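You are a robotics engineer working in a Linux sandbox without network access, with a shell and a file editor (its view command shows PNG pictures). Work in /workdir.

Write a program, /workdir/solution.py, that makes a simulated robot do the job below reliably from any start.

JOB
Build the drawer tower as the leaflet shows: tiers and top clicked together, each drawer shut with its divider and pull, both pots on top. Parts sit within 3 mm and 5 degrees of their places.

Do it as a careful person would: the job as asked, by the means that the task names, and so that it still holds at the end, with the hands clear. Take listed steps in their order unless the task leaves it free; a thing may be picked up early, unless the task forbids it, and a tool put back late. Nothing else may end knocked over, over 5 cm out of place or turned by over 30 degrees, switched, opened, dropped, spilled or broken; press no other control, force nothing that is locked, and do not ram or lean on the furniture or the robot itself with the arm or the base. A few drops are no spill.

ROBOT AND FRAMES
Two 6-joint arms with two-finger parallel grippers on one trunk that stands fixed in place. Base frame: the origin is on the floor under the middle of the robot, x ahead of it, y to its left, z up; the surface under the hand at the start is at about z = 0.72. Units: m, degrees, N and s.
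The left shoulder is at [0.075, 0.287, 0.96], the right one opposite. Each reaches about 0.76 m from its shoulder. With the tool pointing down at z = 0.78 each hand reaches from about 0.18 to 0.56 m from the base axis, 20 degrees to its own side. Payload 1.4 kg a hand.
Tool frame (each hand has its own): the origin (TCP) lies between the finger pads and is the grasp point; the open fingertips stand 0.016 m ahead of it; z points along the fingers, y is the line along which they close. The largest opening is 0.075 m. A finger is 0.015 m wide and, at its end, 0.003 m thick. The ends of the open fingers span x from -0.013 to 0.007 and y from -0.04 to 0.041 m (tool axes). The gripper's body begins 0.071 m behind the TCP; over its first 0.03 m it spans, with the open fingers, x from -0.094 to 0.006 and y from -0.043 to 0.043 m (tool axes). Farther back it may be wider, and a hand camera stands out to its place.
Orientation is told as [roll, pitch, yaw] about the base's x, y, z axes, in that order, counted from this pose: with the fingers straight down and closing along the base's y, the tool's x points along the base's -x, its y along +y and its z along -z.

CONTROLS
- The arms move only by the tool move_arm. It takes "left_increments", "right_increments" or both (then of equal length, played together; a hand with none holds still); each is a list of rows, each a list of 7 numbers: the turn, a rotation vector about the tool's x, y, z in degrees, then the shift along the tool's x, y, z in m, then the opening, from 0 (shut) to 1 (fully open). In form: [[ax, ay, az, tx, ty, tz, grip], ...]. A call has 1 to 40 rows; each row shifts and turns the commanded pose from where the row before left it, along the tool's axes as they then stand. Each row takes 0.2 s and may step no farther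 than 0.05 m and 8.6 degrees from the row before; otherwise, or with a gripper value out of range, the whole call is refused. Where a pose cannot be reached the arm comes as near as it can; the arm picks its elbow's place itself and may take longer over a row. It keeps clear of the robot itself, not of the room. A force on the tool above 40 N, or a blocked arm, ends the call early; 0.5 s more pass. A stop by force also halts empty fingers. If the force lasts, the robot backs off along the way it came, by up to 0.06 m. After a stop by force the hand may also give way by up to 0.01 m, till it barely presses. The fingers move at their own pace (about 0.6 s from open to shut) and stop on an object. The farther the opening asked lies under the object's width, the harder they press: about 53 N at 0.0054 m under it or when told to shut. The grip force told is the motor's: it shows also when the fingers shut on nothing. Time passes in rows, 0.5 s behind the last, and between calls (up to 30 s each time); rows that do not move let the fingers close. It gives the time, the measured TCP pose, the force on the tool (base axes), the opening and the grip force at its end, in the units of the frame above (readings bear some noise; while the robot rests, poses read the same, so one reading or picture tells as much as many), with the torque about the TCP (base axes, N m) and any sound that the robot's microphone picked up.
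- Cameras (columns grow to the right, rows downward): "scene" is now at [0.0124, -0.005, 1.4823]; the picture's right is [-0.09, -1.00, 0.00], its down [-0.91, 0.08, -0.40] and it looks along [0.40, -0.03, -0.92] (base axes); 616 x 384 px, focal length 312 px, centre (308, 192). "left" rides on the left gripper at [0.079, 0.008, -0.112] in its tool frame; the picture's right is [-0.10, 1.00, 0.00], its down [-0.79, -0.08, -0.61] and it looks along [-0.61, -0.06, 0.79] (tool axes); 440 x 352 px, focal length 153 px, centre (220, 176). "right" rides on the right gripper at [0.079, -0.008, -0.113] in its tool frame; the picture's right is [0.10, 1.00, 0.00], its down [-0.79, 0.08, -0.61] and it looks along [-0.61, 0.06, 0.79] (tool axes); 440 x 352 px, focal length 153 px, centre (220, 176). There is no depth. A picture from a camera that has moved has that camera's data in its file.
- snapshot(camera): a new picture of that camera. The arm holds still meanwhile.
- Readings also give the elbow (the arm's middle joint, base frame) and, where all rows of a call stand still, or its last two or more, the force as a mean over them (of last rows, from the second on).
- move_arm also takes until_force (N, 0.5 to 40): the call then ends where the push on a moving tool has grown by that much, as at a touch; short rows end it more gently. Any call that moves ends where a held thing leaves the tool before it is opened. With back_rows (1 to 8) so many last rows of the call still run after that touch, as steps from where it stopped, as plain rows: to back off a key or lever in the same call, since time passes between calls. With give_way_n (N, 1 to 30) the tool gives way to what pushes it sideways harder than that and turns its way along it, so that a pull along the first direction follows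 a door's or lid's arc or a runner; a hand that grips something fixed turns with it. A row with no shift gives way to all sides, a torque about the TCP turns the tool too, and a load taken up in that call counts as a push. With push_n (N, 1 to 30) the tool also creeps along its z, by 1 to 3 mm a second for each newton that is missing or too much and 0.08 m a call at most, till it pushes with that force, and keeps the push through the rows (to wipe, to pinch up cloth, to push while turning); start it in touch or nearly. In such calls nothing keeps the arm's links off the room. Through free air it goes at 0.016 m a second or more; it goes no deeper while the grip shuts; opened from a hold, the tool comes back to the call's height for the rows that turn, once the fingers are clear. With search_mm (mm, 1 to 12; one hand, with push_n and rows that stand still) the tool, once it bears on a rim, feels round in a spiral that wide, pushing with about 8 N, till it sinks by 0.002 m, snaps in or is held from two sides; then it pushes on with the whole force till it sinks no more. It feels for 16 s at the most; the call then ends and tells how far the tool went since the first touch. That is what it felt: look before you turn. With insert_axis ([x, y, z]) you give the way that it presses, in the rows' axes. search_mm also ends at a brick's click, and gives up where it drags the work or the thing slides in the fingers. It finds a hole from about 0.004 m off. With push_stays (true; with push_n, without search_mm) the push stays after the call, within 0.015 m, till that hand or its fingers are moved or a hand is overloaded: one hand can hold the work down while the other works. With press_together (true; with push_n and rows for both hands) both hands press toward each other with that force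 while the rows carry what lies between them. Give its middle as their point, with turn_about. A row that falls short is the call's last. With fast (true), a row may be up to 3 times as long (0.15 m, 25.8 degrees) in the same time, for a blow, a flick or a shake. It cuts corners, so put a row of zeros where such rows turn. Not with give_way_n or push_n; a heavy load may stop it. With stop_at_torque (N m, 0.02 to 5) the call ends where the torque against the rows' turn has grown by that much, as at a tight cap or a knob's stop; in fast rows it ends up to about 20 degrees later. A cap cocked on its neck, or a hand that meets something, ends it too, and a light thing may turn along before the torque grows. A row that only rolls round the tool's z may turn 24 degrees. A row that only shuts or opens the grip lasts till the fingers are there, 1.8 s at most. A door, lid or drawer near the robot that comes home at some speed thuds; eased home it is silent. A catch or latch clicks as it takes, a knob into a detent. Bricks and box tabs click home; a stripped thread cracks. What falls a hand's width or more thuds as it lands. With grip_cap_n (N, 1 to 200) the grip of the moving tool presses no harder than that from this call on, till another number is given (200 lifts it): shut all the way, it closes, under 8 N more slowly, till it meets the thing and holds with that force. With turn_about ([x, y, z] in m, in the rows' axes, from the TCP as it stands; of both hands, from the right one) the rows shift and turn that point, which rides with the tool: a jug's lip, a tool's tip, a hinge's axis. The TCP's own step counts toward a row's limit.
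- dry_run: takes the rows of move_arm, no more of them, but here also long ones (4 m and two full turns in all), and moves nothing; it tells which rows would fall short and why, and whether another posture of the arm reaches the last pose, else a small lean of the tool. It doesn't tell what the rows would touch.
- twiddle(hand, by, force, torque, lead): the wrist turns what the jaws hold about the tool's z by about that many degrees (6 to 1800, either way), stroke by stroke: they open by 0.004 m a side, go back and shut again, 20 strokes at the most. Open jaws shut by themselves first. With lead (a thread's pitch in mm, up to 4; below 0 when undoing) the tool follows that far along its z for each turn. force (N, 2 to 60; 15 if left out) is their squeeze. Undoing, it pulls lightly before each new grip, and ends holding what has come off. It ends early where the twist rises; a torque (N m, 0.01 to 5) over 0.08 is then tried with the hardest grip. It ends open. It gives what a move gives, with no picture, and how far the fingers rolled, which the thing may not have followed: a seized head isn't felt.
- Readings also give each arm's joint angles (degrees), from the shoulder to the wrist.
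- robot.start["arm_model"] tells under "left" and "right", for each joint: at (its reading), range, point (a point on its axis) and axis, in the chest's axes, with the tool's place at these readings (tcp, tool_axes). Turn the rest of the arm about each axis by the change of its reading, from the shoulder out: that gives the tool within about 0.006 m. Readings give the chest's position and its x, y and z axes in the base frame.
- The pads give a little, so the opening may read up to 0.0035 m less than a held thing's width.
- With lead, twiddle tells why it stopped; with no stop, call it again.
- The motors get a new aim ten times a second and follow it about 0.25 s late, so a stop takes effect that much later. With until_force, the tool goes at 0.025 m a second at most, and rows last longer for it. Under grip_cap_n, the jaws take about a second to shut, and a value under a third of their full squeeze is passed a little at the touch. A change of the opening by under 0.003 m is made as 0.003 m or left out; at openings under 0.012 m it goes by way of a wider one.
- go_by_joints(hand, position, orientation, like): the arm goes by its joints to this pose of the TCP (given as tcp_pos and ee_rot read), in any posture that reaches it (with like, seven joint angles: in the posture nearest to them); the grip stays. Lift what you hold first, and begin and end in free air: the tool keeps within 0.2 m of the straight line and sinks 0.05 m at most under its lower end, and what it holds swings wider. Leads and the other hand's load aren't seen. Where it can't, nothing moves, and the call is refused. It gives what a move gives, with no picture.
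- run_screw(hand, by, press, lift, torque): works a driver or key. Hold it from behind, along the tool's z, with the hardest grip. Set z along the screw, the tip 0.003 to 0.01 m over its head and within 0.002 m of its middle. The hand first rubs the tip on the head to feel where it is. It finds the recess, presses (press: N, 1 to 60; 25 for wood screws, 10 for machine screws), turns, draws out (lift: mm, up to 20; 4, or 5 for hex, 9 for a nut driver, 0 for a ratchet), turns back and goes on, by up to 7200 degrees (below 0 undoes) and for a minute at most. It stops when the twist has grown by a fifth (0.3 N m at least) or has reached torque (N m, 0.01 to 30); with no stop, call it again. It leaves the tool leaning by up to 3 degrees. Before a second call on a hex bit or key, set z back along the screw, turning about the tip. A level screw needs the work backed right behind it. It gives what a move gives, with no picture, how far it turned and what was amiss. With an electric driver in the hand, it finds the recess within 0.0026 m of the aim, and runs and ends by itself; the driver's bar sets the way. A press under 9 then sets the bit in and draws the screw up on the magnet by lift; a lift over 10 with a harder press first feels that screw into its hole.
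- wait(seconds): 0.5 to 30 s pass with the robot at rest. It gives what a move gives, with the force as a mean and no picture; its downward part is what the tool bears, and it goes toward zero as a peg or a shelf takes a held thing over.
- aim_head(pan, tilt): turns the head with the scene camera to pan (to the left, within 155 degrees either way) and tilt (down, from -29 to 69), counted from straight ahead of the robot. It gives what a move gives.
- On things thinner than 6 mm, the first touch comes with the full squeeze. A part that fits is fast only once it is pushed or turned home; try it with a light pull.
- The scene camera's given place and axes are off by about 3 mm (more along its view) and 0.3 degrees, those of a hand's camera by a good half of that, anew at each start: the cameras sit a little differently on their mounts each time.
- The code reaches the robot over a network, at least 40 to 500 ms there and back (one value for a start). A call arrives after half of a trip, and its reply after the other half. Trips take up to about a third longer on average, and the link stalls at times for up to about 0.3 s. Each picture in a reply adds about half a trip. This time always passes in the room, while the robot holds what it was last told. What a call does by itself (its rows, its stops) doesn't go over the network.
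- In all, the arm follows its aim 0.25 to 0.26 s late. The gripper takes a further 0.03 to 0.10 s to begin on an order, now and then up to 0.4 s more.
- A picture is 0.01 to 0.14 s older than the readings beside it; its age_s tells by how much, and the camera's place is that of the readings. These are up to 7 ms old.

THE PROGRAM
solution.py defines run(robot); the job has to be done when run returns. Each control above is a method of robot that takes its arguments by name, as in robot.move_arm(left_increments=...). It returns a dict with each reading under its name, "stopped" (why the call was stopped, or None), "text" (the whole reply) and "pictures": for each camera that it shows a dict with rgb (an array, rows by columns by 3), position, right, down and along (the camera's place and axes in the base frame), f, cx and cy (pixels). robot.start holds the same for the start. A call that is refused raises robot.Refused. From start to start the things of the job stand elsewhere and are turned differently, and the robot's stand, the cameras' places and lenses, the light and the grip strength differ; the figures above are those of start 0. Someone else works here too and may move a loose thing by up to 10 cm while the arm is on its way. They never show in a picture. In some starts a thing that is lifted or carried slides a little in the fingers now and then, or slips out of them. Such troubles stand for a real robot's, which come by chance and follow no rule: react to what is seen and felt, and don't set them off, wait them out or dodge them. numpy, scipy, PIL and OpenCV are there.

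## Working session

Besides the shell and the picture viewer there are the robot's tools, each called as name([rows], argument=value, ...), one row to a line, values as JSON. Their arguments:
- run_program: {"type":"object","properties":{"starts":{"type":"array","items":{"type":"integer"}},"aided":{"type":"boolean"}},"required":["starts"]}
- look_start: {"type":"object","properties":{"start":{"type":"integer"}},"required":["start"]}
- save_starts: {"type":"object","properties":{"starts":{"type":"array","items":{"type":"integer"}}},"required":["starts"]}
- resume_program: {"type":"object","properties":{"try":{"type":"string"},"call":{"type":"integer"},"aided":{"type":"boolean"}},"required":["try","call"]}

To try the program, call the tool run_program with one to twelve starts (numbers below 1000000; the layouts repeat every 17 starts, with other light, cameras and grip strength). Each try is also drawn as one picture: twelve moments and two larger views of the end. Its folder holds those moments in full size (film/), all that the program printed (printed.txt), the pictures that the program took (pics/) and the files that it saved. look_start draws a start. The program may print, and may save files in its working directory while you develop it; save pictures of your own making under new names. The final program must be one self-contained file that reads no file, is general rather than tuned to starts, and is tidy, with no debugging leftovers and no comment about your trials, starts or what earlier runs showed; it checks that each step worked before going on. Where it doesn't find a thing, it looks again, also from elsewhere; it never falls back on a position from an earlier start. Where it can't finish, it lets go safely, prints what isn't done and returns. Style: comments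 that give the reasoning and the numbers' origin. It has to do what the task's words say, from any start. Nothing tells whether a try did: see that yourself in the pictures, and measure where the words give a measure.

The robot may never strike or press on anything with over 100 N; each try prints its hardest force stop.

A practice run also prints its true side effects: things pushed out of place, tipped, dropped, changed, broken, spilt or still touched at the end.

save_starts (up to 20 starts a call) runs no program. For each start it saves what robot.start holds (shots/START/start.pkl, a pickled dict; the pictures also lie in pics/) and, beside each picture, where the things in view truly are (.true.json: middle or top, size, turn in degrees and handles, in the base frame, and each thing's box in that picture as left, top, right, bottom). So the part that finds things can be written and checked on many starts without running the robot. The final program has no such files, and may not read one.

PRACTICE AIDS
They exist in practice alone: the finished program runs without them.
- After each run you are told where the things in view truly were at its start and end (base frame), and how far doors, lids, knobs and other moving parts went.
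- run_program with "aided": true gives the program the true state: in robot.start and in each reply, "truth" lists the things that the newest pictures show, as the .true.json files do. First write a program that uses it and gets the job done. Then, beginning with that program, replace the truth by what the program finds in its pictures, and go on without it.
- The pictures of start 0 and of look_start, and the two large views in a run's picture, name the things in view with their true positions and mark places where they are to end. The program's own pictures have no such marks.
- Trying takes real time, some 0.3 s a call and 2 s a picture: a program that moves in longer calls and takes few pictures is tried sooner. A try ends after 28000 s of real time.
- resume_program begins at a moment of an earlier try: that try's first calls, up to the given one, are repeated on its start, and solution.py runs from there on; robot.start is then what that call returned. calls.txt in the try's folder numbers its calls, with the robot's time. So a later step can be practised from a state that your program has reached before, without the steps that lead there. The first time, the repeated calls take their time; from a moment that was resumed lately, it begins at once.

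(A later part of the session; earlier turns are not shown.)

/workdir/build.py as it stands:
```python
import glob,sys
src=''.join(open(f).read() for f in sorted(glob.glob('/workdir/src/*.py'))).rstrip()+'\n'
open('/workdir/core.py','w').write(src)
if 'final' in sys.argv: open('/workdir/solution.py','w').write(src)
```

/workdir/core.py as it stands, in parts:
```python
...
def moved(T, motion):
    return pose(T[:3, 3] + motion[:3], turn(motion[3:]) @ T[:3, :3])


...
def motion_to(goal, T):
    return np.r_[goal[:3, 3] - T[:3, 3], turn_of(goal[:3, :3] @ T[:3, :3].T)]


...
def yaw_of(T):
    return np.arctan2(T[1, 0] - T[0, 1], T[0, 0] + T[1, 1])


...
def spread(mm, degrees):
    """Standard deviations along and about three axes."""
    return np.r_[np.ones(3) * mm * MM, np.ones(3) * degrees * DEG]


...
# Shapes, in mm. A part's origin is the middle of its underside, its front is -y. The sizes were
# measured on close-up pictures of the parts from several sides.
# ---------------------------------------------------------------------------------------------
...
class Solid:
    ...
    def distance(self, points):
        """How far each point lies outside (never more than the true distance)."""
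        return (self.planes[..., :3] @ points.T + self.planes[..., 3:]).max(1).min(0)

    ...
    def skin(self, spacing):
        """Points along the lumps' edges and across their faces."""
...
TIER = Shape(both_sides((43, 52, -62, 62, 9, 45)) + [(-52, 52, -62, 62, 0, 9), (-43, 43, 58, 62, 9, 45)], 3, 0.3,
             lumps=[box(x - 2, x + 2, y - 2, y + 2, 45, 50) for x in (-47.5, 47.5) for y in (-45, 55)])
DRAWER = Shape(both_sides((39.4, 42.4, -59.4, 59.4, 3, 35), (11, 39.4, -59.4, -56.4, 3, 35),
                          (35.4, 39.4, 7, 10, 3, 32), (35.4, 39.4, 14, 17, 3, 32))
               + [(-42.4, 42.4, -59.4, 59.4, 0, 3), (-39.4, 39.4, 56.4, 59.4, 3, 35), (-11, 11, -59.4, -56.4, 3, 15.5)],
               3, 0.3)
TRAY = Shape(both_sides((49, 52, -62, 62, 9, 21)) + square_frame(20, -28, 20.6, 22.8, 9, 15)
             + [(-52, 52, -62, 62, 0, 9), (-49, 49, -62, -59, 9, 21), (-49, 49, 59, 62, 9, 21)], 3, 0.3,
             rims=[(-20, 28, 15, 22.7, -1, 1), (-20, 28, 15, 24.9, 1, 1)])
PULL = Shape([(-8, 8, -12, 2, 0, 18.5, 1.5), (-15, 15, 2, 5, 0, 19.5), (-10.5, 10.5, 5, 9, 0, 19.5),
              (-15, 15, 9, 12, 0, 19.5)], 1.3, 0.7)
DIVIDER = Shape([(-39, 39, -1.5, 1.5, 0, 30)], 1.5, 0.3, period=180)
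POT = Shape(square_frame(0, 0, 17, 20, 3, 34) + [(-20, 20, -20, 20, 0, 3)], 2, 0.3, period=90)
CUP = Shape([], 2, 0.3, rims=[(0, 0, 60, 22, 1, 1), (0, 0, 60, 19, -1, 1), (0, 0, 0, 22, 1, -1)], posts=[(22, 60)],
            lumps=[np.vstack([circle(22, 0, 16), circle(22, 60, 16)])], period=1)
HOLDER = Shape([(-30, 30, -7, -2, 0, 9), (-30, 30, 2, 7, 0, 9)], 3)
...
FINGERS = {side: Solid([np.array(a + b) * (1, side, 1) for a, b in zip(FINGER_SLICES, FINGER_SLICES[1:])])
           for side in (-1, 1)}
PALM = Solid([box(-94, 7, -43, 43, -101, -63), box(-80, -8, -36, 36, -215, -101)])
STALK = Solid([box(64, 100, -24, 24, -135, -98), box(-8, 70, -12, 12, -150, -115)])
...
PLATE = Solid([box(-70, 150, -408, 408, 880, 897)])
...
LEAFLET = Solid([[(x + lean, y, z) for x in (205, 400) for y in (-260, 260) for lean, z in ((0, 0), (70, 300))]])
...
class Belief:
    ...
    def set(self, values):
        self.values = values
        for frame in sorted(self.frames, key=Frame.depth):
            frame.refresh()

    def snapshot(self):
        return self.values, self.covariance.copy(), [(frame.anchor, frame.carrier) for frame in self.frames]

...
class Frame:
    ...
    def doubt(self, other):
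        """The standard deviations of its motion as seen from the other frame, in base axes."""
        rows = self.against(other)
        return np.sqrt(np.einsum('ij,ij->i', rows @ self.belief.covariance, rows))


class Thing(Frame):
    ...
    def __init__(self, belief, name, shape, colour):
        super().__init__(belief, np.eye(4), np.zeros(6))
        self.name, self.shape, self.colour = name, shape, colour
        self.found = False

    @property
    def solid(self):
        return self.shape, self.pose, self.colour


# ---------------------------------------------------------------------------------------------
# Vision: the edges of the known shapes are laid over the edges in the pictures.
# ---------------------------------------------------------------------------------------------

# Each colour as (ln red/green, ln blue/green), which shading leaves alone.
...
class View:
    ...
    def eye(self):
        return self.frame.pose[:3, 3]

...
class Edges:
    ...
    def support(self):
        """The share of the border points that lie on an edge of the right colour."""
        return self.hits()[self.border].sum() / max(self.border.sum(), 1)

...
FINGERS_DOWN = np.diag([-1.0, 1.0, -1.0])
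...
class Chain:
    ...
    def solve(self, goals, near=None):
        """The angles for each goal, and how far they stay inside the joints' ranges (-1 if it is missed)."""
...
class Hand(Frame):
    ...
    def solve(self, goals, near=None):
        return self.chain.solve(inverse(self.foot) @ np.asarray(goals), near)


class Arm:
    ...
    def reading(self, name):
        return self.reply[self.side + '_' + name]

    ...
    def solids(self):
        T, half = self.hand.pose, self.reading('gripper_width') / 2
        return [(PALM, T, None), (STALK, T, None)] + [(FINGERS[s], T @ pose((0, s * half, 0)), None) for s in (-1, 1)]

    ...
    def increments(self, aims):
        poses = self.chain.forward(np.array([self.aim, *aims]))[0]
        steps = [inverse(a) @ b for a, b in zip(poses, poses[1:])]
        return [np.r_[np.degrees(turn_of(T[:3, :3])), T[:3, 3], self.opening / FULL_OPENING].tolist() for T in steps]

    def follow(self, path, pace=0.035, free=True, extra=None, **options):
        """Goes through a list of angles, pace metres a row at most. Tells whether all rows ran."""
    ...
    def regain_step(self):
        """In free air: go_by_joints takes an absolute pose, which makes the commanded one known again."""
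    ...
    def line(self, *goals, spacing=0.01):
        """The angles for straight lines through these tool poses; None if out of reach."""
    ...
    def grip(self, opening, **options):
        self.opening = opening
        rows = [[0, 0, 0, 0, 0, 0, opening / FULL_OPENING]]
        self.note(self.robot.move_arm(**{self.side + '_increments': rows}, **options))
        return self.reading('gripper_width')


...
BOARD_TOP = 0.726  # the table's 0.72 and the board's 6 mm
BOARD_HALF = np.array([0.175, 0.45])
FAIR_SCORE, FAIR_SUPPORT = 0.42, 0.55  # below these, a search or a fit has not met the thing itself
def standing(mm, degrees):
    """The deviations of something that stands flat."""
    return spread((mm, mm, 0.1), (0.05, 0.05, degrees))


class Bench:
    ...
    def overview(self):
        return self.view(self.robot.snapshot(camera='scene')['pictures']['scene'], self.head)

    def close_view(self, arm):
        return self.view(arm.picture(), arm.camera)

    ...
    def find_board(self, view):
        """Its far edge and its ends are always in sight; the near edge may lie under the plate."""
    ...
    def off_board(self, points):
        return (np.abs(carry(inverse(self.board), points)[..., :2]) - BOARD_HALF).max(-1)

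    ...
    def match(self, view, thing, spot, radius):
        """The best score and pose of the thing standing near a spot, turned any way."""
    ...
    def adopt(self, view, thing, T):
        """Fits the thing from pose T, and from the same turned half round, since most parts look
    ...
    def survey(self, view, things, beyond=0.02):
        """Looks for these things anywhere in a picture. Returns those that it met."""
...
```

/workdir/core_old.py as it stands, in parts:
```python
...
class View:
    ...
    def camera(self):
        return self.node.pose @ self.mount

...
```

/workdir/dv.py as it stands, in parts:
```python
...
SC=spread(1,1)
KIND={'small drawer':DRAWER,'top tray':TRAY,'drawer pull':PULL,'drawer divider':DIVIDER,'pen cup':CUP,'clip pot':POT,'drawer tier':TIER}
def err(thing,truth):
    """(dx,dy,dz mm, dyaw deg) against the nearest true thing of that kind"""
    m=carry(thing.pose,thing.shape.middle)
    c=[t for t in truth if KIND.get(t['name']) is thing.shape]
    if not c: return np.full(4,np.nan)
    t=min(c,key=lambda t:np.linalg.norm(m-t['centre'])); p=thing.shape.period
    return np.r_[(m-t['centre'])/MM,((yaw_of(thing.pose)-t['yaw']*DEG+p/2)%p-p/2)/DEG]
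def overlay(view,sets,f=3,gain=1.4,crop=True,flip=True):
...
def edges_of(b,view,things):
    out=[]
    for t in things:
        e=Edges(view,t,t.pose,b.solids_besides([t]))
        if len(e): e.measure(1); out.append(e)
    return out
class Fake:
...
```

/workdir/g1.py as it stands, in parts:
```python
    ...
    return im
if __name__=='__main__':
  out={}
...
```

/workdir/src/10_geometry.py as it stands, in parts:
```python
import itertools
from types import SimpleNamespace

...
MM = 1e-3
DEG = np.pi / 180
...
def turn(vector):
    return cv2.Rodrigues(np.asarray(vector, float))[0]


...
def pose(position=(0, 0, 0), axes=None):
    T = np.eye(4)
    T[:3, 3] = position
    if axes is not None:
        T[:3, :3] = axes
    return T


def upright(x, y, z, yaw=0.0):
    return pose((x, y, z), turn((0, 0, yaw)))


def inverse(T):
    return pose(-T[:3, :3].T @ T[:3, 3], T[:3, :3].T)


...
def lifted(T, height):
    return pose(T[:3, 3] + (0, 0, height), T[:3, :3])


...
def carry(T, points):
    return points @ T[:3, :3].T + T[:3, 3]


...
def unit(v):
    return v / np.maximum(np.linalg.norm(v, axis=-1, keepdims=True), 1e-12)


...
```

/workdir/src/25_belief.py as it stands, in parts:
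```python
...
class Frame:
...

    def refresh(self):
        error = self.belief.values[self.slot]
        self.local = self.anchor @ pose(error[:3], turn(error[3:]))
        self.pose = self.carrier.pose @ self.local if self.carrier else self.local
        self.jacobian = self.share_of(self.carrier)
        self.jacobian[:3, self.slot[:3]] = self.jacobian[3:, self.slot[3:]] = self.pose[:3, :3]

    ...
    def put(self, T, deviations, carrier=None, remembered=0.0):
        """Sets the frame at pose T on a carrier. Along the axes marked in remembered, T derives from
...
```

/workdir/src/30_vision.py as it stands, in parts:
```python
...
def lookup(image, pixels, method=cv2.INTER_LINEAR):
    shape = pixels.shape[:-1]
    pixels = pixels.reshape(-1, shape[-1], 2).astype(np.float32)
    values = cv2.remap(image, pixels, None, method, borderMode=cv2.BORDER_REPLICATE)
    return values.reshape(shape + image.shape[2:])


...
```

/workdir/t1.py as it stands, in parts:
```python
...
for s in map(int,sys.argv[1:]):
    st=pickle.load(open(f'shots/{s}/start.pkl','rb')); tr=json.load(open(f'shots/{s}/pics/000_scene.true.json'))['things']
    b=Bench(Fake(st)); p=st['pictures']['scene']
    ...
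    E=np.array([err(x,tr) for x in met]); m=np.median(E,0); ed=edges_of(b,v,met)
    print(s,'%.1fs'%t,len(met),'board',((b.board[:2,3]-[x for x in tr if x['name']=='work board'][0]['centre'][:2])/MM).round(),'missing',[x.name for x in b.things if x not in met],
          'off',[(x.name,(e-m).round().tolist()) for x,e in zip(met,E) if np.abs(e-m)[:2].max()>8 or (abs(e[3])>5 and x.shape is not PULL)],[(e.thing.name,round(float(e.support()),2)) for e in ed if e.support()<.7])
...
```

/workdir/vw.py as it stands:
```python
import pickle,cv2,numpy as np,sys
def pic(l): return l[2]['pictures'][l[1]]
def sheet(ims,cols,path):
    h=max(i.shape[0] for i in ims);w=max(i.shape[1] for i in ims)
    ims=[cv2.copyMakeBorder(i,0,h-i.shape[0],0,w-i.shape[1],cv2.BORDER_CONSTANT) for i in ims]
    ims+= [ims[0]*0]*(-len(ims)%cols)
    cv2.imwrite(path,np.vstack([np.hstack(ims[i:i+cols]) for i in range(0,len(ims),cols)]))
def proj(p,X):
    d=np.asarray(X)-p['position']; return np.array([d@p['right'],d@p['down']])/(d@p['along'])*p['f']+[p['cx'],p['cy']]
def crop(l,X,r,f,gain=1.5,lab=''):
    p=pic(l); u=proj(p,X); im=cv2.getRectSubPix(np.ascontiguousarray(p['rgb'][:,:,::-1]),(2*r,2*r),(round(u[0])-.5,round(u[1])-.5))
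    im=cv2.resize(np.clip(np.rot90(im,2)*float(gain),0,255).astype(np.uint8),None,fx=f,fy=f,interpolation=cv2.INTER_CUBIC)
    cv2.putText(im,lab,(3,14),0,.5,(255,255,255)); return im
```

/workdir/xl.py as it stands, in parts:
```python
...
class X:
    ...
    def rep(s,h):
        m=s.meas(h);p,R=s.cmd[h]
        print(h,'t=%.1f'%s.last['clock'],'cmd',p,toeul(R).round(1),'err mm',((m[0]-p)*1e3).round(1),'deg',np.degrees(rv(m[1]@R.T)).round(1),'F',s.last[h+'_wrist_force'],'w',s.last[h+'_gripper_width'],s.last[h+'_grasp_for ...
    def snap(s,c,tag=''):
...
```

```bash
cd /workdir && cat > src/60_planner.py <<'EOF'
# ---------------------------------------------------------------------------------------------
# Planning: grasps, free places and routes.
# ---------------------------------------------------------------------------------------------

TIP = 0.016  # from the TCP to the fingertips
X, Y, Z = np.eye(3)
LEANS = np.radians([0, 15, -15, 30, -30, 42, -42])
FINGER_SKIN = {side: FINGERS[side].skin(5 * MM) for side in (-1, 1)}
BODY_SKIN = np.vstack([PALM.skin(20 * MM), STALK.skin(15 * MM)])

Grasp = namedtuple('Grasp', 'pose width opening cost')  # the tool's pose is told in the part's frame
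Move = namedtuple('Move', 'arm grasp goal')


def gripper_skin(opening):
    return np.vstack([FINGER_SKIN[side] + Y * side * opening / 2 for side in (-1, 1)] + [BODY_SKIN])


def pinches(shape, top, along, width, depth, spots=(0,), leans=LEANS, gaps=(8,), cost=0.0):
    """Grasps from above (sizes in mm) of a wall that runs through the point top. The tool may lean
    only within the wall's plane, or the pads would not lie flat."""
    grasps = []
    for spot, lean, gap, x in itertools.product(spots, leans, gaps, (along, -along)):
        R = turn(lean * np.cross(x, Z)) @ np.c_[x, np.cross(x, Z), -Z]
        tool = pose((top + spot * along - depth * Z) * MM - TIP * R[:, 2], R)
        opening = (width + 2 * gap) * MM
        if shape.distance(carry(tool, gripper_skin(opening))).min() > 1.9 * MM:
            penalty = cost + (lean / (35 * DEG)) ** 2 + (max(gaps) - gap) / 4
            grasps.append(Grasp(tool, width * MM, opening, penalty))
    return grasps


def all_grasps():
    sides = (-1, 1)
    grasps = {
        TIER: [g for s in sides for g in pinches(TIER, (s * 47.5, 0, 45), Y, 9, 25, (-12, 5, 22), gaps=(8, 5))]
        + pinches(TIER, (0, 60, 45), X, 4, 22, (-10, 10), gaps=(8, 5), cost=0.5),
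        TRAY: [g for s in sides for g in pinches(TRAY, (s * 50.5, 0, 21), Y, 3, 10, (s * 8, s * 24), gaps=(7, 5))
               + pinches(TRAY, (0, s * 60.5, 21), X, 3, 10, (s * 16, s * 24), gaps=(7, 5), cost=0.3)],
        DRAWER: pinches(DRAWER, (0, -57.9, 35), X, 3, 11, (-19, 19), gaps=(7, 5))
        + pinches(DRAWER, (0, -57.9, 35), X, 3, 20, (-22, 22), gaps=(7, 5))
        + pinches(DRAWER, (0, 57.9, 35), X, 3, 20, (-8, 8), gaps=(7, 5))
        + [g for s in sides for g in pinches(DRAWER, (s * 40.9, 0, 35), Y, 3, 16, (-10, -24, 32), gaps=(7, 5))],
        PULL: pinches(PULL, (0, 0, 19), X, 24, 15, gaps=(7, 5)) + pinches(PULL, (0, -8.5, 19), Y, 16, 15, gaps=(7, 5)),
        DIVIDER: pinches(DIVIDER, (0, 0, 30), X, 3, 13, (-8, 0, 8), gaps=(7,)),
        POT: [g for along in (X, Y) for g in pinches(POT, (0, 0, 34), along, 40, 18, gaps=(8, 5))],
        CUP: [g for angle in np.arange(0, 180, 22.5) * DEG
              for g in pinches(CUP, (0, 0, 60), turn(angle * Z) @ X, 44, 24, gaps=(8, 5))],
    }
    return grasps


def clearance(points, obstacles, enough=0.03):
    """The least distance of some points from the obstacles and the board, if it is less than enough."""
    least = min(enough, points[:, 2].min() - BOARD_TOP)
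    for solid, T, _ in obstacles:
        local = carry(inverse(T), points)
        local = local[((local > solid.low - enough) & (local < solid.high + enough)).all(1)]
        if len(local):
            # The arm refuses to come near the plate at all.
            least = min(least, solid.distance(local).min() - (0.015 if solid is PLATE else 0))
    return least


def posture_cost(arm, tools):
    """Inf out of reach; grows near the joints' limits and as the elbow straightens (at 14 degrees)."""
    angles, margin = arm.hand.solve(tools)
    cost = (np.maximum(18 * DEG - margin, 0) / (10 * DEG)) ** 2 + (np.maximum(55 * DEG - angles[:, 2], 0) / (20 * DEG)) ** 2
    return np.where((margin > 6 * DEG) & (angles[:, 2] > 27 * DEG), cost, np.inf)


def grasp_costs(arm, poses, grasps, rise):
    """For each pose of a part and each grasp: the cost of being there, and that much above."""
    tools = (np.asarray(poses)[:, None] @ np.array([grasp.pose for grasp in grasps])).reshape(-1, 4, 4)
    costs = np.full(len(tools), np.inf)
    wrists = tools[:, :3, 3] - 0.2 * tools[:, :3, 2]
    near = np.flatnonzero(np.linalg.norm(wrists - arm.chain.points[0], axis=1) < 0.6)
    if len(near):
        costs[near] = np.maximum(posture_cost(arm, tools[near]), posture_cost(arm, pose(rise * Z) @ tools[near]))
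    return costs.reshape(len(poses), -1) + [grasp.cost / 2 for grasp in grasps]


class Planner:
    def __init__(self, bench):
        self.bench, self.grasps = bench, all_grasps()

    def crowding(self, thing, T, grasp, rise):
        """Inf if the open gripper would touch something on its way down to a grasp; else a small cost."""
        points = carry(T @ grasp.pose, gripper_skin(grasp.opening))
        room = clearance(np.vstack([points + Z * rise * k / 3 for k in range(4)]), self.bench.obstacles([thing]))
        return max(0.0, 1 - room / (6 * MM)) if room > 1.5 * MM else np.inf

    def holds(self, thing, T, grasps, rise, arms=None):
        """The costs of all the ways to hold a part at pose T, by (arm, index of the grasp)."""
        crowding = functools.cache(lambda index: self.crowding(thing, T, grasps[index], rise))
        costs = {(arm, index): cost + crowding(index) for arm in arms or self.bench.arms
                 for index, cost in enumerate(grasp_costs(arm, [T], grasps, rise)[0]) if np.isfinite(cost)}
        return {way: cost for way, cost in costs.items() if np.isfinite(cost)}

    def room_map(self, besides, reserved=()):
        """Returns a function that tells how far points on the board are from all that stands there."""
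        corner, cell = np.array([0.0, -0.8]), 4 * MM
        free = np.ones((200, 400), np.uint8)
        for solid, T, _ in [*self.bench.obstacles(besides), *reserved]:
            if solid is not PLATE:
                outline = (carry(T, np.vstack(solid.lumps))[:, :2] - corner) / cell
                cv2.fillConvexPoly(free, cv2.convexHull(outline[:, ::-1].round().astype(np.int32)), 0)
        room = cv2.distanceTransform(free, cv2.DIST_L2, 5) * cell
        return lambda points: lookup(room, (points[..., 1::-1] - corner[::-1]) / cell)

    def free_poses(self, thing, reserved=(), pitch=0.025):
        """Poses on the board where the part would stand clear of everything, with a cost for tight ones."""
        shape, board = thing.shape, self.bench.board
        half = (shape.high - shape.low)[:2] / 2
        footprint = np.array([(x, y, 0) for x in np.linspace(-1, 1, 7) for y in np.linspace(-1, 1, 7)]) * np.r_[half, 0]
        spots = itertools.product(*(np.arange(-size, size, pitch) for size in BOARD_HALF))
        turns = np.arange(0, shape.period - 1e-6, 22.5 * DEG)
        poses = np.array([board @ upright(x, y, 0) for x, y in spots])[:, None] @ [upright(0, 0, 0, a) for a in turns]
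        poses = poses.reshape(-1, 4, 4)
        points = footprint @ poses[:, :3, :3].swapaxes(1, 2) + poses[:, None, :3, 3]
        room = self.room_map([thing], reserved)(points).min(1)
        # It may overhang a little, but not stand where the plate hides it.
        good = (room > 0.012) & (self.bench.off_board(points).max(1) < 0.25 * half.min()) & (poses[:, 0, 3] > 0.235)
        return poses[good], np.maximum(1 - room[good] / 0.03, 0)

    def plan(self, thing, goals, final_grasps, rise, reserved=()):
        """The next move toward one of the goals: straight there, or else to a free place where
        a better grasp can be had. Without goals, just to a free place."""
        grasps = self.grasps[thing.shape]
        final = {id(grasp) for grasp in final_grasps}
        starts = self.holds(thing, thing.pose, grasps, thing.shape.high[2] * 0.5 + 0.02)
        ends = {}
        for goal in goals:
            for (arm, index), cost in self.holds(thing, goal, grasps, rise).items():
                if id(grasps[index]) in final and cost < ends.get((arm, index), (np.inf,))[0]:
                    ends[arm, index] = cost, goal
        best = min(((starts[way] + 2 * cost, Move(way[0], grasps[way[1]], goal))
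                    for way, (cost, goal) in ends.items() if way in starts), key=lambda o: o[0], default=(np.inf, None))
        detour = 3.0 + 2 * min((cost for cost, _ in ends.values()), default=0)
        if not starts or (goals and not ends) or best[0] < detour + min(starts.values()):
            return best[1]

        poses, costs = self.free_poses(thing, reserved)
        if not len(poses):
            return best[1]
        costs = costs + 2 * np.linalg.norm(poses[:, :3, 3] - thing.pose[:3, 3], axis=1)
        nearest = np.min([np.linalg.norm(poses[:, :2, 3] - arm.chain.points[0, :2], axis=1) for arm in self.bench.arms], 0)
        costs += 10 * np.maximum(nearest - 0.38, 0)
        chosen = np.random.default_rng(0).permutation(len(poses))[:500]
        poses, costs = poses[chosen], costs[chosen]

        def leg(ways):
            ways = sorted(ways, key=ways.get)[:14]
            return ways, np.hstack([grasp_costs(arm, poses, [grasps[index]], 0.04) for arm, index in ways])

        first, down = leg(starts)
        down += [starts[way] for way in first]
        second, up = leg({way: cost for way, (cost, _) in ends.items()}) if goals else ([], np.zeros((len(poses), 1)))
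        up += [2 * ends[way][0] for way in second] or 0
        totals = 3.0 + costs + down.min(1) + up.min(1)
        for i in np.argsort(totals)[:40]:
            if totals[i] >= best[0]:
                break
            arm, index = first[down[i].argmin()]
            total = totals[i] + self.crowding(thing, poses[i], grasps[index], 0.04)
            if goals:
                total += self.crowding(thing, poses[i], grasps[second[up[i].argmin()][1]], 0.04)
            if total < best[0]:
                best = total, Move(arm, grasps[index], poses[i])
        return best[1]

    def route(self, arm, goal):
        """Angles from where the arm is to the goal's angles, rising no higher than it must; or None."""
        points = gripper_skin(arm.reading('gripper_width'))
        if arm.held:
            points = np.vstack([points, carry(arm.held.local, arm.held.shape.outline)])
        riders = [thing for thing in self.bench.things if thing.rides_on(arm.hand)]
        obstacles = self.bench.obstacles(riders)
        for other in self.bench.arms:
            obstacles = obstacles + (other.solids() if other is not arm else [])
        ends = np.array([arm.hand.angles, goal])
        tools = arm.hand.poses(ends)
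        room = [clearance(carry(T, points), obstacles) for T in tools]

        def clear(path):
            for leg, (a, b) in enumerate(zip(path, path[1:])):
                steps = np.linspace(a, b, int(np.abs(b - a).max() / (2 * DEG)) + 2)
                for T in arm.hand.poses(steps):
                    # Next to its ends a route can't have more room than they have.
                    needed = min([0.02] + [r - 2 * MM + 0.1 * np.linalg.norm(T[:3, 3] - end[:3, 3]) for r, end in zip(room, tools)])
                    if clearance(carry(T, points), obstacles) < needed:
                        return False
            return True

        def raised(k, height):
            T = lifted(tools[k], max(0, height - tools[k][2, 3]))
            inward = unit(np.r_[arm.chain.points[0, :2] - T[:2, 3], 0])
            options = [pose(inward * d) @ T for d in np.arange(0, 0.2, 0.02)]
            angles, margin = arm.hand.solve(options, ends[k])
            return list(angles[(margin > 2 * DEG) & (angles[:, 2] > 24 * DEG)][:1])

        low = min(tools[0][2, 3], tools[1][2, 3])
        middle = arm.hand.solve([pose((0.32, arm.chain.points[0, 1] * 0.7, 0.99), FINGERS_DOWN)])[0][0]
        for via, height in itertools.product(([], [middle]), np.arange(low, max(1.03, low + 0.01), 0.03)):
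            path = [ends[0], *raised(0, height), *via, *raised(1, height), ends[1]]
            if clear(path):
                return [b for a, b in zip(path, path[1:]) if np.abs(b - a).max() > 1e-3] or [goal]
        return None

    def viewpoints(self, arm, target, distance=0.2):
        """Angles, the easiest first, from which the hand's camera sees a point well from above."""
        sight = unit(turn(14 * DEG * Y) @ arm.mount[:3, 2])  # a little beyond the fingertips
        tools = []
        for yaw, lean, pitch in itertools.product(np.arange(0, 360, 30) * DEG, (0, 20 * DEG), (0, 20 * DEG, 35 * DEG)):
            outward = unit(np.r_[target[:2] - arm.chain.points[0, :2], 0])
            R = turn(pitch * np.cross(outward, Z)) @ turn(yaw * Z) @ FINGERS_DOWN @ turn(lean * Y)
            tools.append(pose(target - R @ (sight * distance + arm.mount[:3, 3]), R))
        tools = np.array(tools)
        costs = posture_cost(arm, tools) + 3 * (1 + tools[:, 2, :3] @ sight)
        points, obstacles = gripper_skin(arm.opening), self.bench.obstacles()
        order = [i for i in np.argsort(costs) if np.isfinite(costs[i]) and clearance(carry(tools[i], points), obstacles) > 0.02]
        return [(costs[i], angles) for i, angles in zip(order, arm.hand.solve(tools[order])[0])] if order else []


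EOF
python3 - <<'EOF'
s=open('/workdir/src/10_geometry.py').read()
s=s.replace("import itertools\n","import functools\nimport itertools\nfrom collections import namedtuple\n",1)
open('/workdir/src/10_geometry.py','w').write(s)
s=open('/workdir/src/25_belief.py').read()
s=s.replace('''    def refresh(self):''','''    def rides_on(self, other):
        return self.carrier is other or (self.carrier is not None and self.carrier.rides_on(other))

    def refresh(self):''')
open('/workdir/src/25_belief.py','w').write(s)
EOF
cat > t4.py <<'EOF'
from dv import *
import sys
def true_bench(s):
    st=pickle.load(open(f'shots/{s}/start.pkl','rb')); tr=json.load(open(f'shots/{s}/pics/000_scene.true.json'))['things']
    b=Bench(Fake(st)); tiers=sorted([t for t in tr if t['name']=='drawer tier'],key=lambda t:t['centre'][1])
    left=list(b.things)
    for t in tr:
        if t['name']=='work board': b.board=upright(*t['centre'][:2],.726,(t['yaw']+90)*DEG); b.fixed.append((LEAFLET,b.board,None))
        if t['name'] not in KIND: continue
        th=[b.tiers[0],b.tiers[2],b.tiers[1]][tiers.index(t)] if t in tiers else next(x for x in left if x.shape is KIND[t['name']])
        left.remove(th); th.put(upright(*t['centre'][:2],.726,t['yaw']*DEG),standing(1,1)); th.found=True
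    return b
if __name__=='__main__':
    t=time.time(); G=all_grasps(); print(time.time()-t,[len(g) for g in G.values()],len(gripper_skin(.02)))
    for s in (0,15):
        b=true_bench(s); p=Planner(b)
        for th in b.things:
            t=time.time(); goal=upright(.36,0,.726+.1,-90*DEG)
            m=p.plan(th,[goal@upright(0,0,0,a) for a in np.arange(0,2*np.pi-.01,max(th.shape.period,90*DEG))],p.grasps[th.shape],.04)
            print(s,th.name,th.pose[:2,3],'%.1fs'%(time.time()-t),m and (m.arm.side,m.grasp.pose[:3,3]/MM,round(m.grasp.cost,2),m.goal[:3,3]))
EOF
python3 build.py && python3 t4.py
```

```text
0.3561530113220215 [170, 28, 172, 38, 42, 56, 224] 1127
0 purple tier [ 0.4  -0.08] 0.5s ('right', array([ 47.5, -12. ,  36. ]), np.float64(0.0), array([0.36, 0.  , 0.83]))
0 pink tier [0.47 0.33] 0.8s ('left', array([-47.5, -12. ,  36. ]), np.float64(0.0), array([0.43, 0.33, 0.73]))
0 teal tier [0.48 0.09] 0.4s ('left', array([-47.5, -12. ,  36. ]), np.float64(0.0), array([0.36, 0.  , 0.83]))
0 top tray [ 0.45 -0.24] 0.1s ('right', array([50.5,  8. , 27. ]), np.float64(0.0), array([0.36, 0.  , 0.83]))
0 drawer [0.23 0.15] 0.6s ('left', array([-40.9, -24. ,  35. ]), np.float64(0.0), array([0.36, 0.  , 0.83]))
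0 drawer [ 0.25 -0.12] 0.7s ('left', array([-12.14,  57.9 ,  30.45]), np.float64(0.18), array([0.36, 0.  , 0.83]))
0 drawer [0.25 0.33] 0.5s ('left', array([ 40.9 , -14.14,  34.45]), np.float64(0.18), array([0.36, 0.  , 0.83]))
0 clip pot [ 0.29 -0.  ] 0.4s ('right', array([-4.14,  0.  , 31.45]), np.float64(0.18), array([0.36, 0.  , 0.83]))
0 pen cup [ 0.2  -0.38] 1.9s ('right', array([ 3.06,  7.39, 49.86]), np.float64(0.73), array([0.36, 0.  , 0.83]))
0 divider [ 0.48 -0.37] 0.2s ('right', array([ 8.,  0., 33.]), np.float64(0.0), array([0.36, 0.  , 0.83]))
0 divider [ 0.43 -0.37] 0.3s ('right', array([ 8.,  0., 33.]), np.float64(0.0), array([0.36, 0.  , 0.83]))
0 divider [ 0.38 -0.37] 0.2s ('right', array([ 8.,  0., 33.]), np.float64(0.0), array([0.36, 0.  , 0.83]))
0 pull [ 0.34 -0.33] 0.1s ('right', array([ 0.,  0., 20.]), np.float64(0.0), array([0.36, 0.  , 0.83]))
0 pull [ 0.27 -0.42] 0.1s ('right', array([ 0.,  0., 20.]), np.float64(0.0), array([0.36, 0.  , 0.83]))
0 pull [ 0.21 -0.28] 0.1s None
15 purple tier [ 0.58 -0.08] 0.3s ('right', array([ 47.5 , -16.14,  35.45]), np.float64(0.18), array([0.36, 0.  , 0.83]))
15 pink tier [0.58 0.3 ] 0.3s ('left', array([-47.5 , -16.14,  35.45]), np.float64(0.18), array([0.36, 0.  , 0.83]))
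15 teal tier [0.57 0.05] 0.3s ('left', array([-47.5 , -20.  ,  33.86]), np.float64(0.73), array([0.36, 0.  , 0.83]))
15 top tray [ 0.58 -0.25] 0.1s ('right', array([50.5,  8. , 27. ]), np.float64(0.0), array([0.36, 0.  , 0.83]))
15 drawer [0.39 0.07] 0.8s ('right', array([-8. , 57.9, 31. ]), np.float64(0.0), array([ 0.41, -0.45,  0.73]))
15 drawer [ 0.42 -0.13] 0.6s ('right', array([-19. , -57.9,  40. ]), np.float64(0.0), array([0.36, 0.  , 0.83]))
15 drawer [0.4 0.2] 0.5s ('left', array([-19. , -57.9,  40. ]), np.float64(0.0), array([0.36, 0.  , 0.83]))
15 clip pot [ 0.42 -0.02] 0.3s ('left', array([-4.14,  0.  , 31.45]), np.float64(0.18), array([0.36, 0.  , 0.83]))
15 pen cup [ 0.45 -0.23] 1.5s ('right', array([ 0.,  0., 52.]), np.float64(0.0), array([0.36, 0.  , 0.83]))
15 divider [ 0.64 -0.38] 0.1s None
15 divider [ 0.58 -0.38] 0.1s ('right', array([ 0.  ,  0.  , 30.86]), np.float64(0.73), array([0.36, 0.  , 0.83]))
15 divider [ 0.53 -0.38] 0.2s ('right', array([ 8.,  0., 33.]), np.float64(0.0), array([0.36, 0.  , 0.83]))
15 pull [ 0.46 -0.3 ] 0.1s ('right', array([ 4.14,  0.  , 19.45]), np.float64(0.18), array([0.36, 0.  , 0.83]))
15 pull [ 0.36 -0.34] 0.5s ('right', array([ 0.,  0., 20.]), np.float64(0.0), array([ 0.36, -0.28,  0.73]))
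15 pull [ 0.35 -0.38] 0.1s ('right', array([ 0.,  0., 20.]), np.float64(0.0), array([0.36, 0.  , 0.83]))
```

```bash
cd /workdir && cat > src/70_handling.py <<'EOF'
# ---------------------------------------------------------------------------------------------
# Handling: looking, taking and putting down.
# ---------------------------------------------------------------------------------------------

class Setback(Exception):
    """A step did not go as planned; it is taken up again from what is then seen."""


def above(thing, tool, gap):
    """The tool's pose, lifted until the fingertips are that far above the part."""
    top = carry(thing.pose, thing.shape.outline)[:, 2].max()
    return lifted(tool, top + gap - carry(tool, TIP * Z)[2])


class Handling:
    def __init__(self, robot):
        self.bench = Bench(robot)
        self.planner = Planner(self.bench)
        self.parked = set()

    def travel(self, arm, angles, opening=None):
        """Only one arm is over the board at a time."""
        for other in self.bench.arms:
            if other is not arm:
                self.park(other)
        self.parked.discard(arm)
        self.go(arm, angles, opening)

    def go(self, arm, angles, opening=None):
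        arm.regain_step()
        path = self.planner.route(arm, angles)
        arm.opening = arm.opening if opening is None else opening
        if path is None or not arm.follow(path):
            raise Setback('the way is blocked')

    def travel_to(self, arm, tool, opening=None):
        angles, margin = arm.hand.solve([tool])
        if margin[0] < 0:
            raise Setback('out of reach')
        self.travel(arm, angles[0], opening)

    def park(self, arm):
        """Beside the board and high up, where the arm hides nothing from the head's camera."""
        if arm not in self.parked:
            place = pose((0.25, np.copysign(0.42, arm.chain.points[0, 1]), 1.0), FINGERS_DOWN)
            self.go(arm, arm.hand.solve([place])[0][0])
            self.parked.add(arm)

    def slide(self, arm, *tools, **options):
        path = arm.line(*tools)
        if path is None or not arm.follow(path, **options):
            raise Setback('a straight move fell short')

    def settle(self, arm, tool, within, tries=3):
        """Each move ends about 0.6 mm off by chance, and more after a long one, so correct and read again."""
        for _ in range(tries):
            miss = motion_to(tool, arm.hand.pose)
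            if np.linalg.norm(miss[:3]) + 0.03 * np.linalg.norm(miss[3:]) < within:
                break
            self.slide(arm, tool)

    def look(self, arm, wanted=()):
        return self.bench.observe(self.bench.close_view(arm), wanted)

    def take_stock(self):
        bench = self.bench
        for arm in bench.arms:
            self.park(arm)
        view = bench.overview()
        bench.find_board(view)
        bench.survey(view, bench.things)
        bench.fixed += [(HOLDER, divider.pose, 'wood') for divider in bench.dividers if divider.found]
        for arm in bench.arms:
            self.calibrate(arm)

    def calibrate(self, arm):
        """Pictures of the big parts from unlike postures tell how the arm's readings are off."""
        marks = [thing for thing in self.bench.things if thing.found and thing.shape in (TIER, TRAY, DRAWER)]
        marks.sort(key=lambda thing: np.linalg.norm(thing.pose[:2, 3] - (0.4, arm.chain.points[0, 1] / 2)))
        options = [option for mark in marks[:4] for option in self.planner.viewpoints(arm, mark.pose[:3, 3], 0.26)]
        visited = []
        while options and len(visited) < 3:
            novelty = lambda angles: min((np.linalg.norm(angles - other) for other in visited), default=0)
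            _, angles = options.pop(int(np.argmin([cost - 1.5 * novelty(angles) for cost, angles in options])))
            self.travel(arm, angles)
            if self.look(arm):
                visited.append(angles)

    def examine(self, arm, thing):
        """Finds a standing part anew in a picture from close by."""
        bench = self.bench
        view = bench.close_view(arm)
        if thing.examined and thing in bench.observe(view, [thing]):
            return True
        if not thing.examined:
            bench.observe(view, besides=[thing])
        score, T = bench.match(view, thing, thing.pose[:3, 3], 0.012)
        thing.examined = (score > FAIR_SCORE and bench.adopt(view, thing, T)) or bool(bench.survey(view, [thing], 0.12))
        return thing.examined

    def take(self, thing, choose):
        """Picks a standing part up, by the move that choose() gives once the part has been seen closely."""
        move = choose()
        for _ in range(4):
            if move is None:
                raise Setback('no way to grasp the ' + thing.name)
            arm, grasp, believed = move.arm, move.grasp, thing.pose
            self.travel_to(arm, above(thing, thing.pose @ grasp.pose, 0.02), grasp.opening)
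            if not self.examine(arm, thing):
                raise Setback('the ' + thing.name + ' is not in its place')
            thing.turn_nearest_to(believed)
            if np.abs(motion_to(thing.pose, believed) / spread(8, 8)).max() < 1:
                break
            move = choose()
        tool = thing.pose @ grasp.pose
        self.slide(arm, above(thing, tool, 0.005), tool)
        self.settle(arm, tool, 1.5 * MM)
        width = arm.grip(0.0)
        if not -4.5 * MM < width - grasp.width < 2 * MM:
            raise Setback('the fingers missed the ' + thing.name)
        # The pads square the part up and centre it; within their plane it stays as it stood.
        error = motion_to(inverse(arm.hand.pose) @ thing.pose @ grasp.pose, np.eye(4)) * (1, 0, 1, 0, 1, 0)
        across = np.abs(grasp.pose[:3, 1])
        thing.put(arm.hand.pose @ moved(np.eye(4), error) @ inverse(grasp.pose), spread(0.6, 0.6), arm.hand,
                  remembered=np.r_[1 - across, across])
        arm.held, arm.grasp = thing, grasp
        return move

    def release(self, arm):
        arm.grip(arm.grasp.opening)
        arm.held = None

    def put_down(self, arm, goal):
        thing = arm.held
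        self.travel_to(arm, lifted(goal, 0.025) @ inverse(thing.local))
        self.look(arm, [thing])
        tool = goal @ inverse(thing.local)
        self.slide(arm, lifted(tool, 0.006))
        self.slide(arm, lifted(tool, -0.002), free=False)
        T = thing.pose
        self.release(arm)
        thing.put(upright(*T[:2, 3], BOARD_TOP, yaw_of(T)), standing(1.5, 1.5), remembered=(1, 1, 0, 0, 0, 1))
        self.slide(arm, above(thing, arm.hand.pose, 0.02))
        self.examine(arm, thing)

    def lift(self, arm, height):
        self.slide(arm, lifted(arm.hand.pose, height))


EOF
python3 - <<'EOF'
s=open('/workdir/src/25_belief.py').read()
s=s.replace('''        self.found = False
''','''        self.found = self.examined = False
''')
s=s.replace('''        return self.shape, self.pose, self.colour
''','''        return self.shape, self.pose, self.colour

    def turn_nearest_to(self, T):
        """Of the poses that look the same, takes the one nearest to T."""
        angle = self.shape.period * np.round(yaw_of(inverse(self.pose) @ T) / self.shape.period)
        self.put(self.pose @ upright(0, 0, 0, angle), np.zeros(6), self.carrier, remembered=1)
''')
open('/workdir/src/25_belief.py','w').write(s)
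EOF
cat > dev.py <<'EOF'
"""dev harness: logging robot, checkpoints, overlays"""
import os,sys,glob,traceback
from dv import *
import core
class Log:
    def __init__(s,robot,n=0): s.r=robot; s.n=n; s.start=robot.start; s.Refused=robot.Refused; s.truth=robot.start.get('truth'); s.calls=[]; s.clock=0; s.loud=False; s.npic=0
    def __getattr__(s,name):
        def call(**kw):
            r=getattr(s.r,name)(**kw); s.n+=1
            if name=='snapshot': s.truth=r.get('truth'); s.npic+=1
            if 'clock' in r: s.clock=r['clock']
            s.last=r; s.calls.append((s.n,name,kw,{k:v for k,v in r.items() if k!='pictures'}))
            extra=[l for l in r.get('text','').split('\n') if l and ':' not in l[:24] and 'joints allow' not in l or 'sound' in l.lower() or 'reach' in l] if name not in('snapshot','dry_run') else []
            if extra or r.get('stopped'): print('   [%d t=%.0f %s]'%(s.n,s.clock,name),r.get('stopped'),'|'.join(extra)[:400])
            return r
        return call
NAMES={id(v):k for k,v in vars(core).items() if isinstance(v,Solid)}
def save(job,name):
    class P(pickle.Pickler):
        def persistent_id(s,o): return 'robot' if isinstance(o,Log) else NAMES.get(id(o))
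    n=job.bench.robot.n; P(open('ck_%s.pkl'%name,'wb')).dump((n,job)); print('== checkpoint',name,'call',n,'t=%.0f'%job.bench.robot.clock)
def load(path,robot=None):
    log=Log(robot) if robot else None
    class U(pickle.Unpickler):
        def persistent_load(s,k): return log if k=='robot' else getattr(core,k)
    n,job=U(open(path,'rb')).load()
    if log: log.n=n
    return job
VERB=[True]
_observe=Bench.observe
def observe(s,view,wanted=(),besides=()):
    t=time.time(); sets=_observe(s,view,wanted,besides); r=s.robot
    if VERB[0]:
        print('  look %d %.1fs'%(r.n,time.time()-t),' '.join('%s:%d/%.2f'%(x.name.replace(' ','_'),e.border.sum(),e.support()) for x,e in sets.items()),'LOST' if any(w not in sets for w in wanted) else '',
              *[str(err(w,r.truth).round(1)) for w in wanted if r.truth])
    os.makedirs('ov',exist_ok=True); cv2.imwrite('ov/%04d.jpg'%r.n,overlay(view,list(sets.values())+edges_of(s,view,[w for w in wanted if w not in sets]),2,crop=False,flip=view.frame is not s.head),[1,92])
    return sets
Bench.observe=observe
def rep(arm,tool,tag=''):
    print('  ',tag,'n=%d'%arm.robot.n,'off',(motion_to(arm.hand.pose,tool)/SC).round(1),'F',arm.reading('wrist_force'),'w',arm.reading('gripper_width'),'lag',np.degrees(arm.aim-arm.hand.motors))
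def main(robot,f,ck=None):
    job=load(ck,robot) if ck else None
    log=job.bench.robot if ck else Log(robot)
    try: f(job or getattr(core,'Job',Handling)(log))
    except Exception: traceback.print_exc(file=sys.stdout)
    pickle.dump(log.calls,open('calls.pkl','wb'))
EOF
cat > solution.py <<'EOF'
import sys; sys.path.insert(0,'/workdir')
from dev import *
def f(j):
    b=j.bench; r=b.robot; t0=time.time()
    j.take_stock(); print('stock',time.time()-t0,[t.name for t in b.things if not t.found])
    for a in b.arms: print(a.side,b.belief.values[a.hand.slot[:6]]/DEG,b.belief.values[a.hand.slot[18:]]/SC,a.hand.doubt(b.tiers[0])/SC)
    save(j,'stock')
    arm=b.arms[1]; out=[]; rng=np.random.default_rng(0)
    j.travel_to(arm,pose((.33,-.3,.9),FINGERS_DOWN))
    while len(out)<150:
        R=turn(rng.normal(0,.3,3)*(1,1,0))@turn(Z*rng.uniform(-3.2,3.2))@FINGERS_DOWN; T=pose((rng.uniform(.15,.28),rng.uniform(-.42,.1),rng.uniform(.74,.88)),R)
        q,m=arm.chain.solve(T[None])
        if m[0]<3*DEG: continue
        c=clearance(carry(T,gripper_skin(.075)),[(PLATE,np.eye(4),None)],.1)
        pts=carry(T,gripper_skin(.075)); c=PLATE.distance(pts).min()
        if not -.01<c<.06: continue
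        mid=arm.chain.solve(pose((.12,0,0))@T[None],q[0])[0][0]
        aims=list(np.linspace(arm.aim,mid,6)[1:])+list(np.linspace(mid,q[0],5)[1:])
        txt=r.dry_run(right_increments=arm.increments(aims))['text']; out.append((T,c,txt))
    pickle.dump(out,open('dry.pkl','wb'))
    # stiffness
    p=j.planner; free,_=p.free_poses(b.pot); k=np.argmin(np.linalg.norm(free[:,:2,3]-(.36,-.05),axis=1)+_*.2); spot=free[k][:3,3]; print('spot',spot)
    for yaw in (40,130):
        T=pose(spot+Z*TIP,turn(Z*yaw*DEG)@FINGERS_DOWN); j.travel_to(arm,lifted(T,.04),0.0); j.slide(arm,lifted(T,.006)); rep(arm,T,'near')
        for d in (0,3,6,10,15,20,10,0):
            arm.follow(list(arm.hand.solve([lifted(T,-d*MM)],arm.hand.angles)[0]),free=False); rep(arm,T,'press %d'%d)
            if abs(arm.reading('wrist_force')[2])>28: break
        j.slide(arm,lifted(T,.04))
def run(robot): main(robot,f)
EOF
python3 build.py
```

```text
(no output)
```

run_program(starts=[0], aided=true)

```text
start 0: the program ran to its end; ended at 121 s after 186 calls; force stops 1, the hardest at 40 N; side effects: none; picture: runs/010_start0/film.png
truly, at the start (base frame, m): drawer tier middle [0.399, -0.083, 0.751], turned -9.0 degrees; drawer pull middle [0.336, -0.334, 0.736], turned -94.0 degrees; small drawer middle [0.229, 0.146, 0.743], turned 134.0 degrees; drawer divider middle [0.48, -0.366, 0.741], turned -90.0 degrees; drawer pull middle [0.273, -0.417, 0.736], turned 90.0 degrees; small drawer middle [0.251, -0.12, 0.743], turned -86.0 degrees; drawer divider middle [0.428, -0.366, 0.741], turned -90.0 degrees; drawer divider middle [0.376, -0.366, 0.741], turned -90.0 degrees; drawer pull middle [0.208, -0.275, 0.736], turned 106.0 degrees; small drawer middle [0.246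, 0.327, 0.743], turned -35.0 degrees; pen cup middle [0.204, -0.377, 0.756], turned -73.0 degrees; clip pot middle [0.286, -0.001, 0.743], turned 94.0 degrees; drawer tier middle [0.467, 0.332, 0.751], turned 136.0 degrees; drawer tier middle [0.479, 0.089, 0.751], turned -70.0 degrees; top tray middle [0.449, -0.24, 0.736], turned -74.0 degrees; work board middle [0.356, -0.066, 0.727], turned -90.0 degrees
truly, at the end (base frame, m): drawer tier middle [0.399, -0.083, 0.751], turned -9.0 degrees; small drawer middle [0.229, 0.146, 0.743], turned 134.0 degrees; drawer divider middle [0.48, -0.366, 0.741], turned -90.0 degrees; small drawer middle [0.251, -0.12, 0.743], turned -86.0 degrees; drawer divider middle [0.428, -0.366, 0.741], turned -90.0 degrees; drawer divider middle [0.376, -0.366, 0.741], turned -90.0 degrees; drawer pull middle [0.208, -0.275, 0.736], turned 106.0 degrees; small drawer middle [0.246, 0.327, 0.743], turned -35.0 degrees; clip pot middle [0.271, -0.015, 0.746], turned 130.0 degrees; drawer tier middle [0.467, 0.332, 0.751], turned 136.0 degrees; drawer tier middle [0.479, 0.089, 0.751], turned -70.0 degrees; top tray middle [0.449, -0.24, 0.736], turned -74.0 degrees; work board middle [0.356, -0.066, 0.727], turned -90.0 degrees; drawer tower leaflet middle [0.673, -0.03, 0.853], turned -88.0 degrees
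:127/1.00 purple_tier:104/0.95 
stock 55.82124209403992 []
left [ 0.01  0.65  0.07 -0.93 -1.53 -1.6 ] [-3.26  2.5  -1.21  0.04 -0.03 -0.01] [2.11 1.61 1.94 0.27 0.26 0.29]
right [ 0.24  0.04  0.46 -2.8   2.39 -3.63] [-13.07   5.1    2.96   0.14   0.28   0.24] [0.76 0.99 1.66 0.23 0.18 0.22]
== checkpoint stock call 16 t=60
spot [ 0.3  -0.02  0.73]
   near n=169 off [ 0.6  0.2 32.7  0.2 -0.2 -0.2] F [-2.8, -1.9, 15.5] w 0.0 lag [-0.39  3.89  0.74 -4.02  0.5  -0.39]
   press 0 n=170 off [ 0.   0.6 31.5  0.2 -0.2  0.1] F [-3.1, -3.4, 23.5] w 0.0 lag [-0.02  6.33  1.16 -6.75  0.33 -0.29]
   press 3 n=171 off [-0.4  1.4 31.4 -0.   0.4  0.1] F [-2.3, -1.6, 23.2] w 0.0 lag [-0.16  6.19  2.11 -8.11  0.44 -0.05]
   press 6 n=172 off [ 0.1  1.6 31.3 -0.   0.5  0. ] F [-2.7, -2.6, 25.1] w 0.0 lag [-0.18  6.44  2.4  -8.74  0.91  0.27]
   press 10 n=173 off [ 0.2  1.8 30.9 -0.   0.5  0.1] F [-2.2, -2.9, 27.2] w 0.0 lag [-0.05  6.91  2.52 -9.32  0.91  0.3 ]
   press 15 n=174 off [ 0.3  1.9 30.7 -0.   0.5  0. ] F [-1.6, -2.5, 29.0] w 0.0 lag [  0.14   7.58   2.58 -10.04   0.91   0.28]
   near n=177 off [22.8  7.3 22.   1.  -5.8 -0.3] F [3.1, -0.3, 10.1] w 0.0 lag [ 0.77  2.77  1.42  0.77 -4.5   0.4 ]
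   press 0 n=178 off [22.1  7.2 21.2  0.9 -5.4 -0.1] F [2.8, -3.1, 15.0] w 0.0 lag [ 1.14  4.23  2.25  0.7  -6.25  0.66]
   press 3 n=179 off [22.3  7.7 20.9  1.  -5.4 -0.1] F [3.6, -2.3, 18.1] w 0.0 lag [ 1.15  4.65  2.29 -0.03 -6.19  0.67]
   press 6 n=180 off [22.4  7.9 20.7  1.1 -5.3 -0.1] F [2.9, -0.5, 17.9] w 0.0 lag [ 1.19  5.08  2.36 -0.49 -6.09  0.71]
   press 10 n=181 off [22.6  8.4 20.1  1.2 -5.4 -0.2] F [0.7, -5.7, 20.9] w 0.0 lag [ 1.18  5.62  2.39 -0.93 -6.03  0.7 ]
   [182 t=116 move_arm] stopped in row 1 (right hand): the force on the tool passed its limit at 40 N (the readings are from after the stop); the commanded pose is now the measured one stopped in row 1 (right hand): the force on the tool passed its limit at 40 N (the readings are from after the stop); the commanded pose is now the measured one
   press 15 n=182 off [21.1 10.8  1.9  2.  -4.8 -0.3] F [-0.2, 0.4, 0.0] w 0.0 lag [0. 0. 0. 0. 0. 0.]
   press 20 n=183 off [18.9 11.2  0.1  1.9 -4.3 -0.2] F [1.8, -1.1, 10.8] w 0.0 lag [ 0.45  2.66  1.48  0.77 -2.63  0.38]
   press 10 n=184 off [18.4 10.3  1.   1.7 -4.2 -0.2] F [4.1, 1.1, 3.9] w 0.0 lag [ 0.45  1.25  1.4   2.03 -2.66  0.39]
   press 0 n=185 off [ 8.   6.6  1.6  1.7 -1.6  0. ] F [2.8, 1.5, 0.0] w 0.0 lag [ 0.44 -0.12  0.35  2.26 -0.5   0.5 ]
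```

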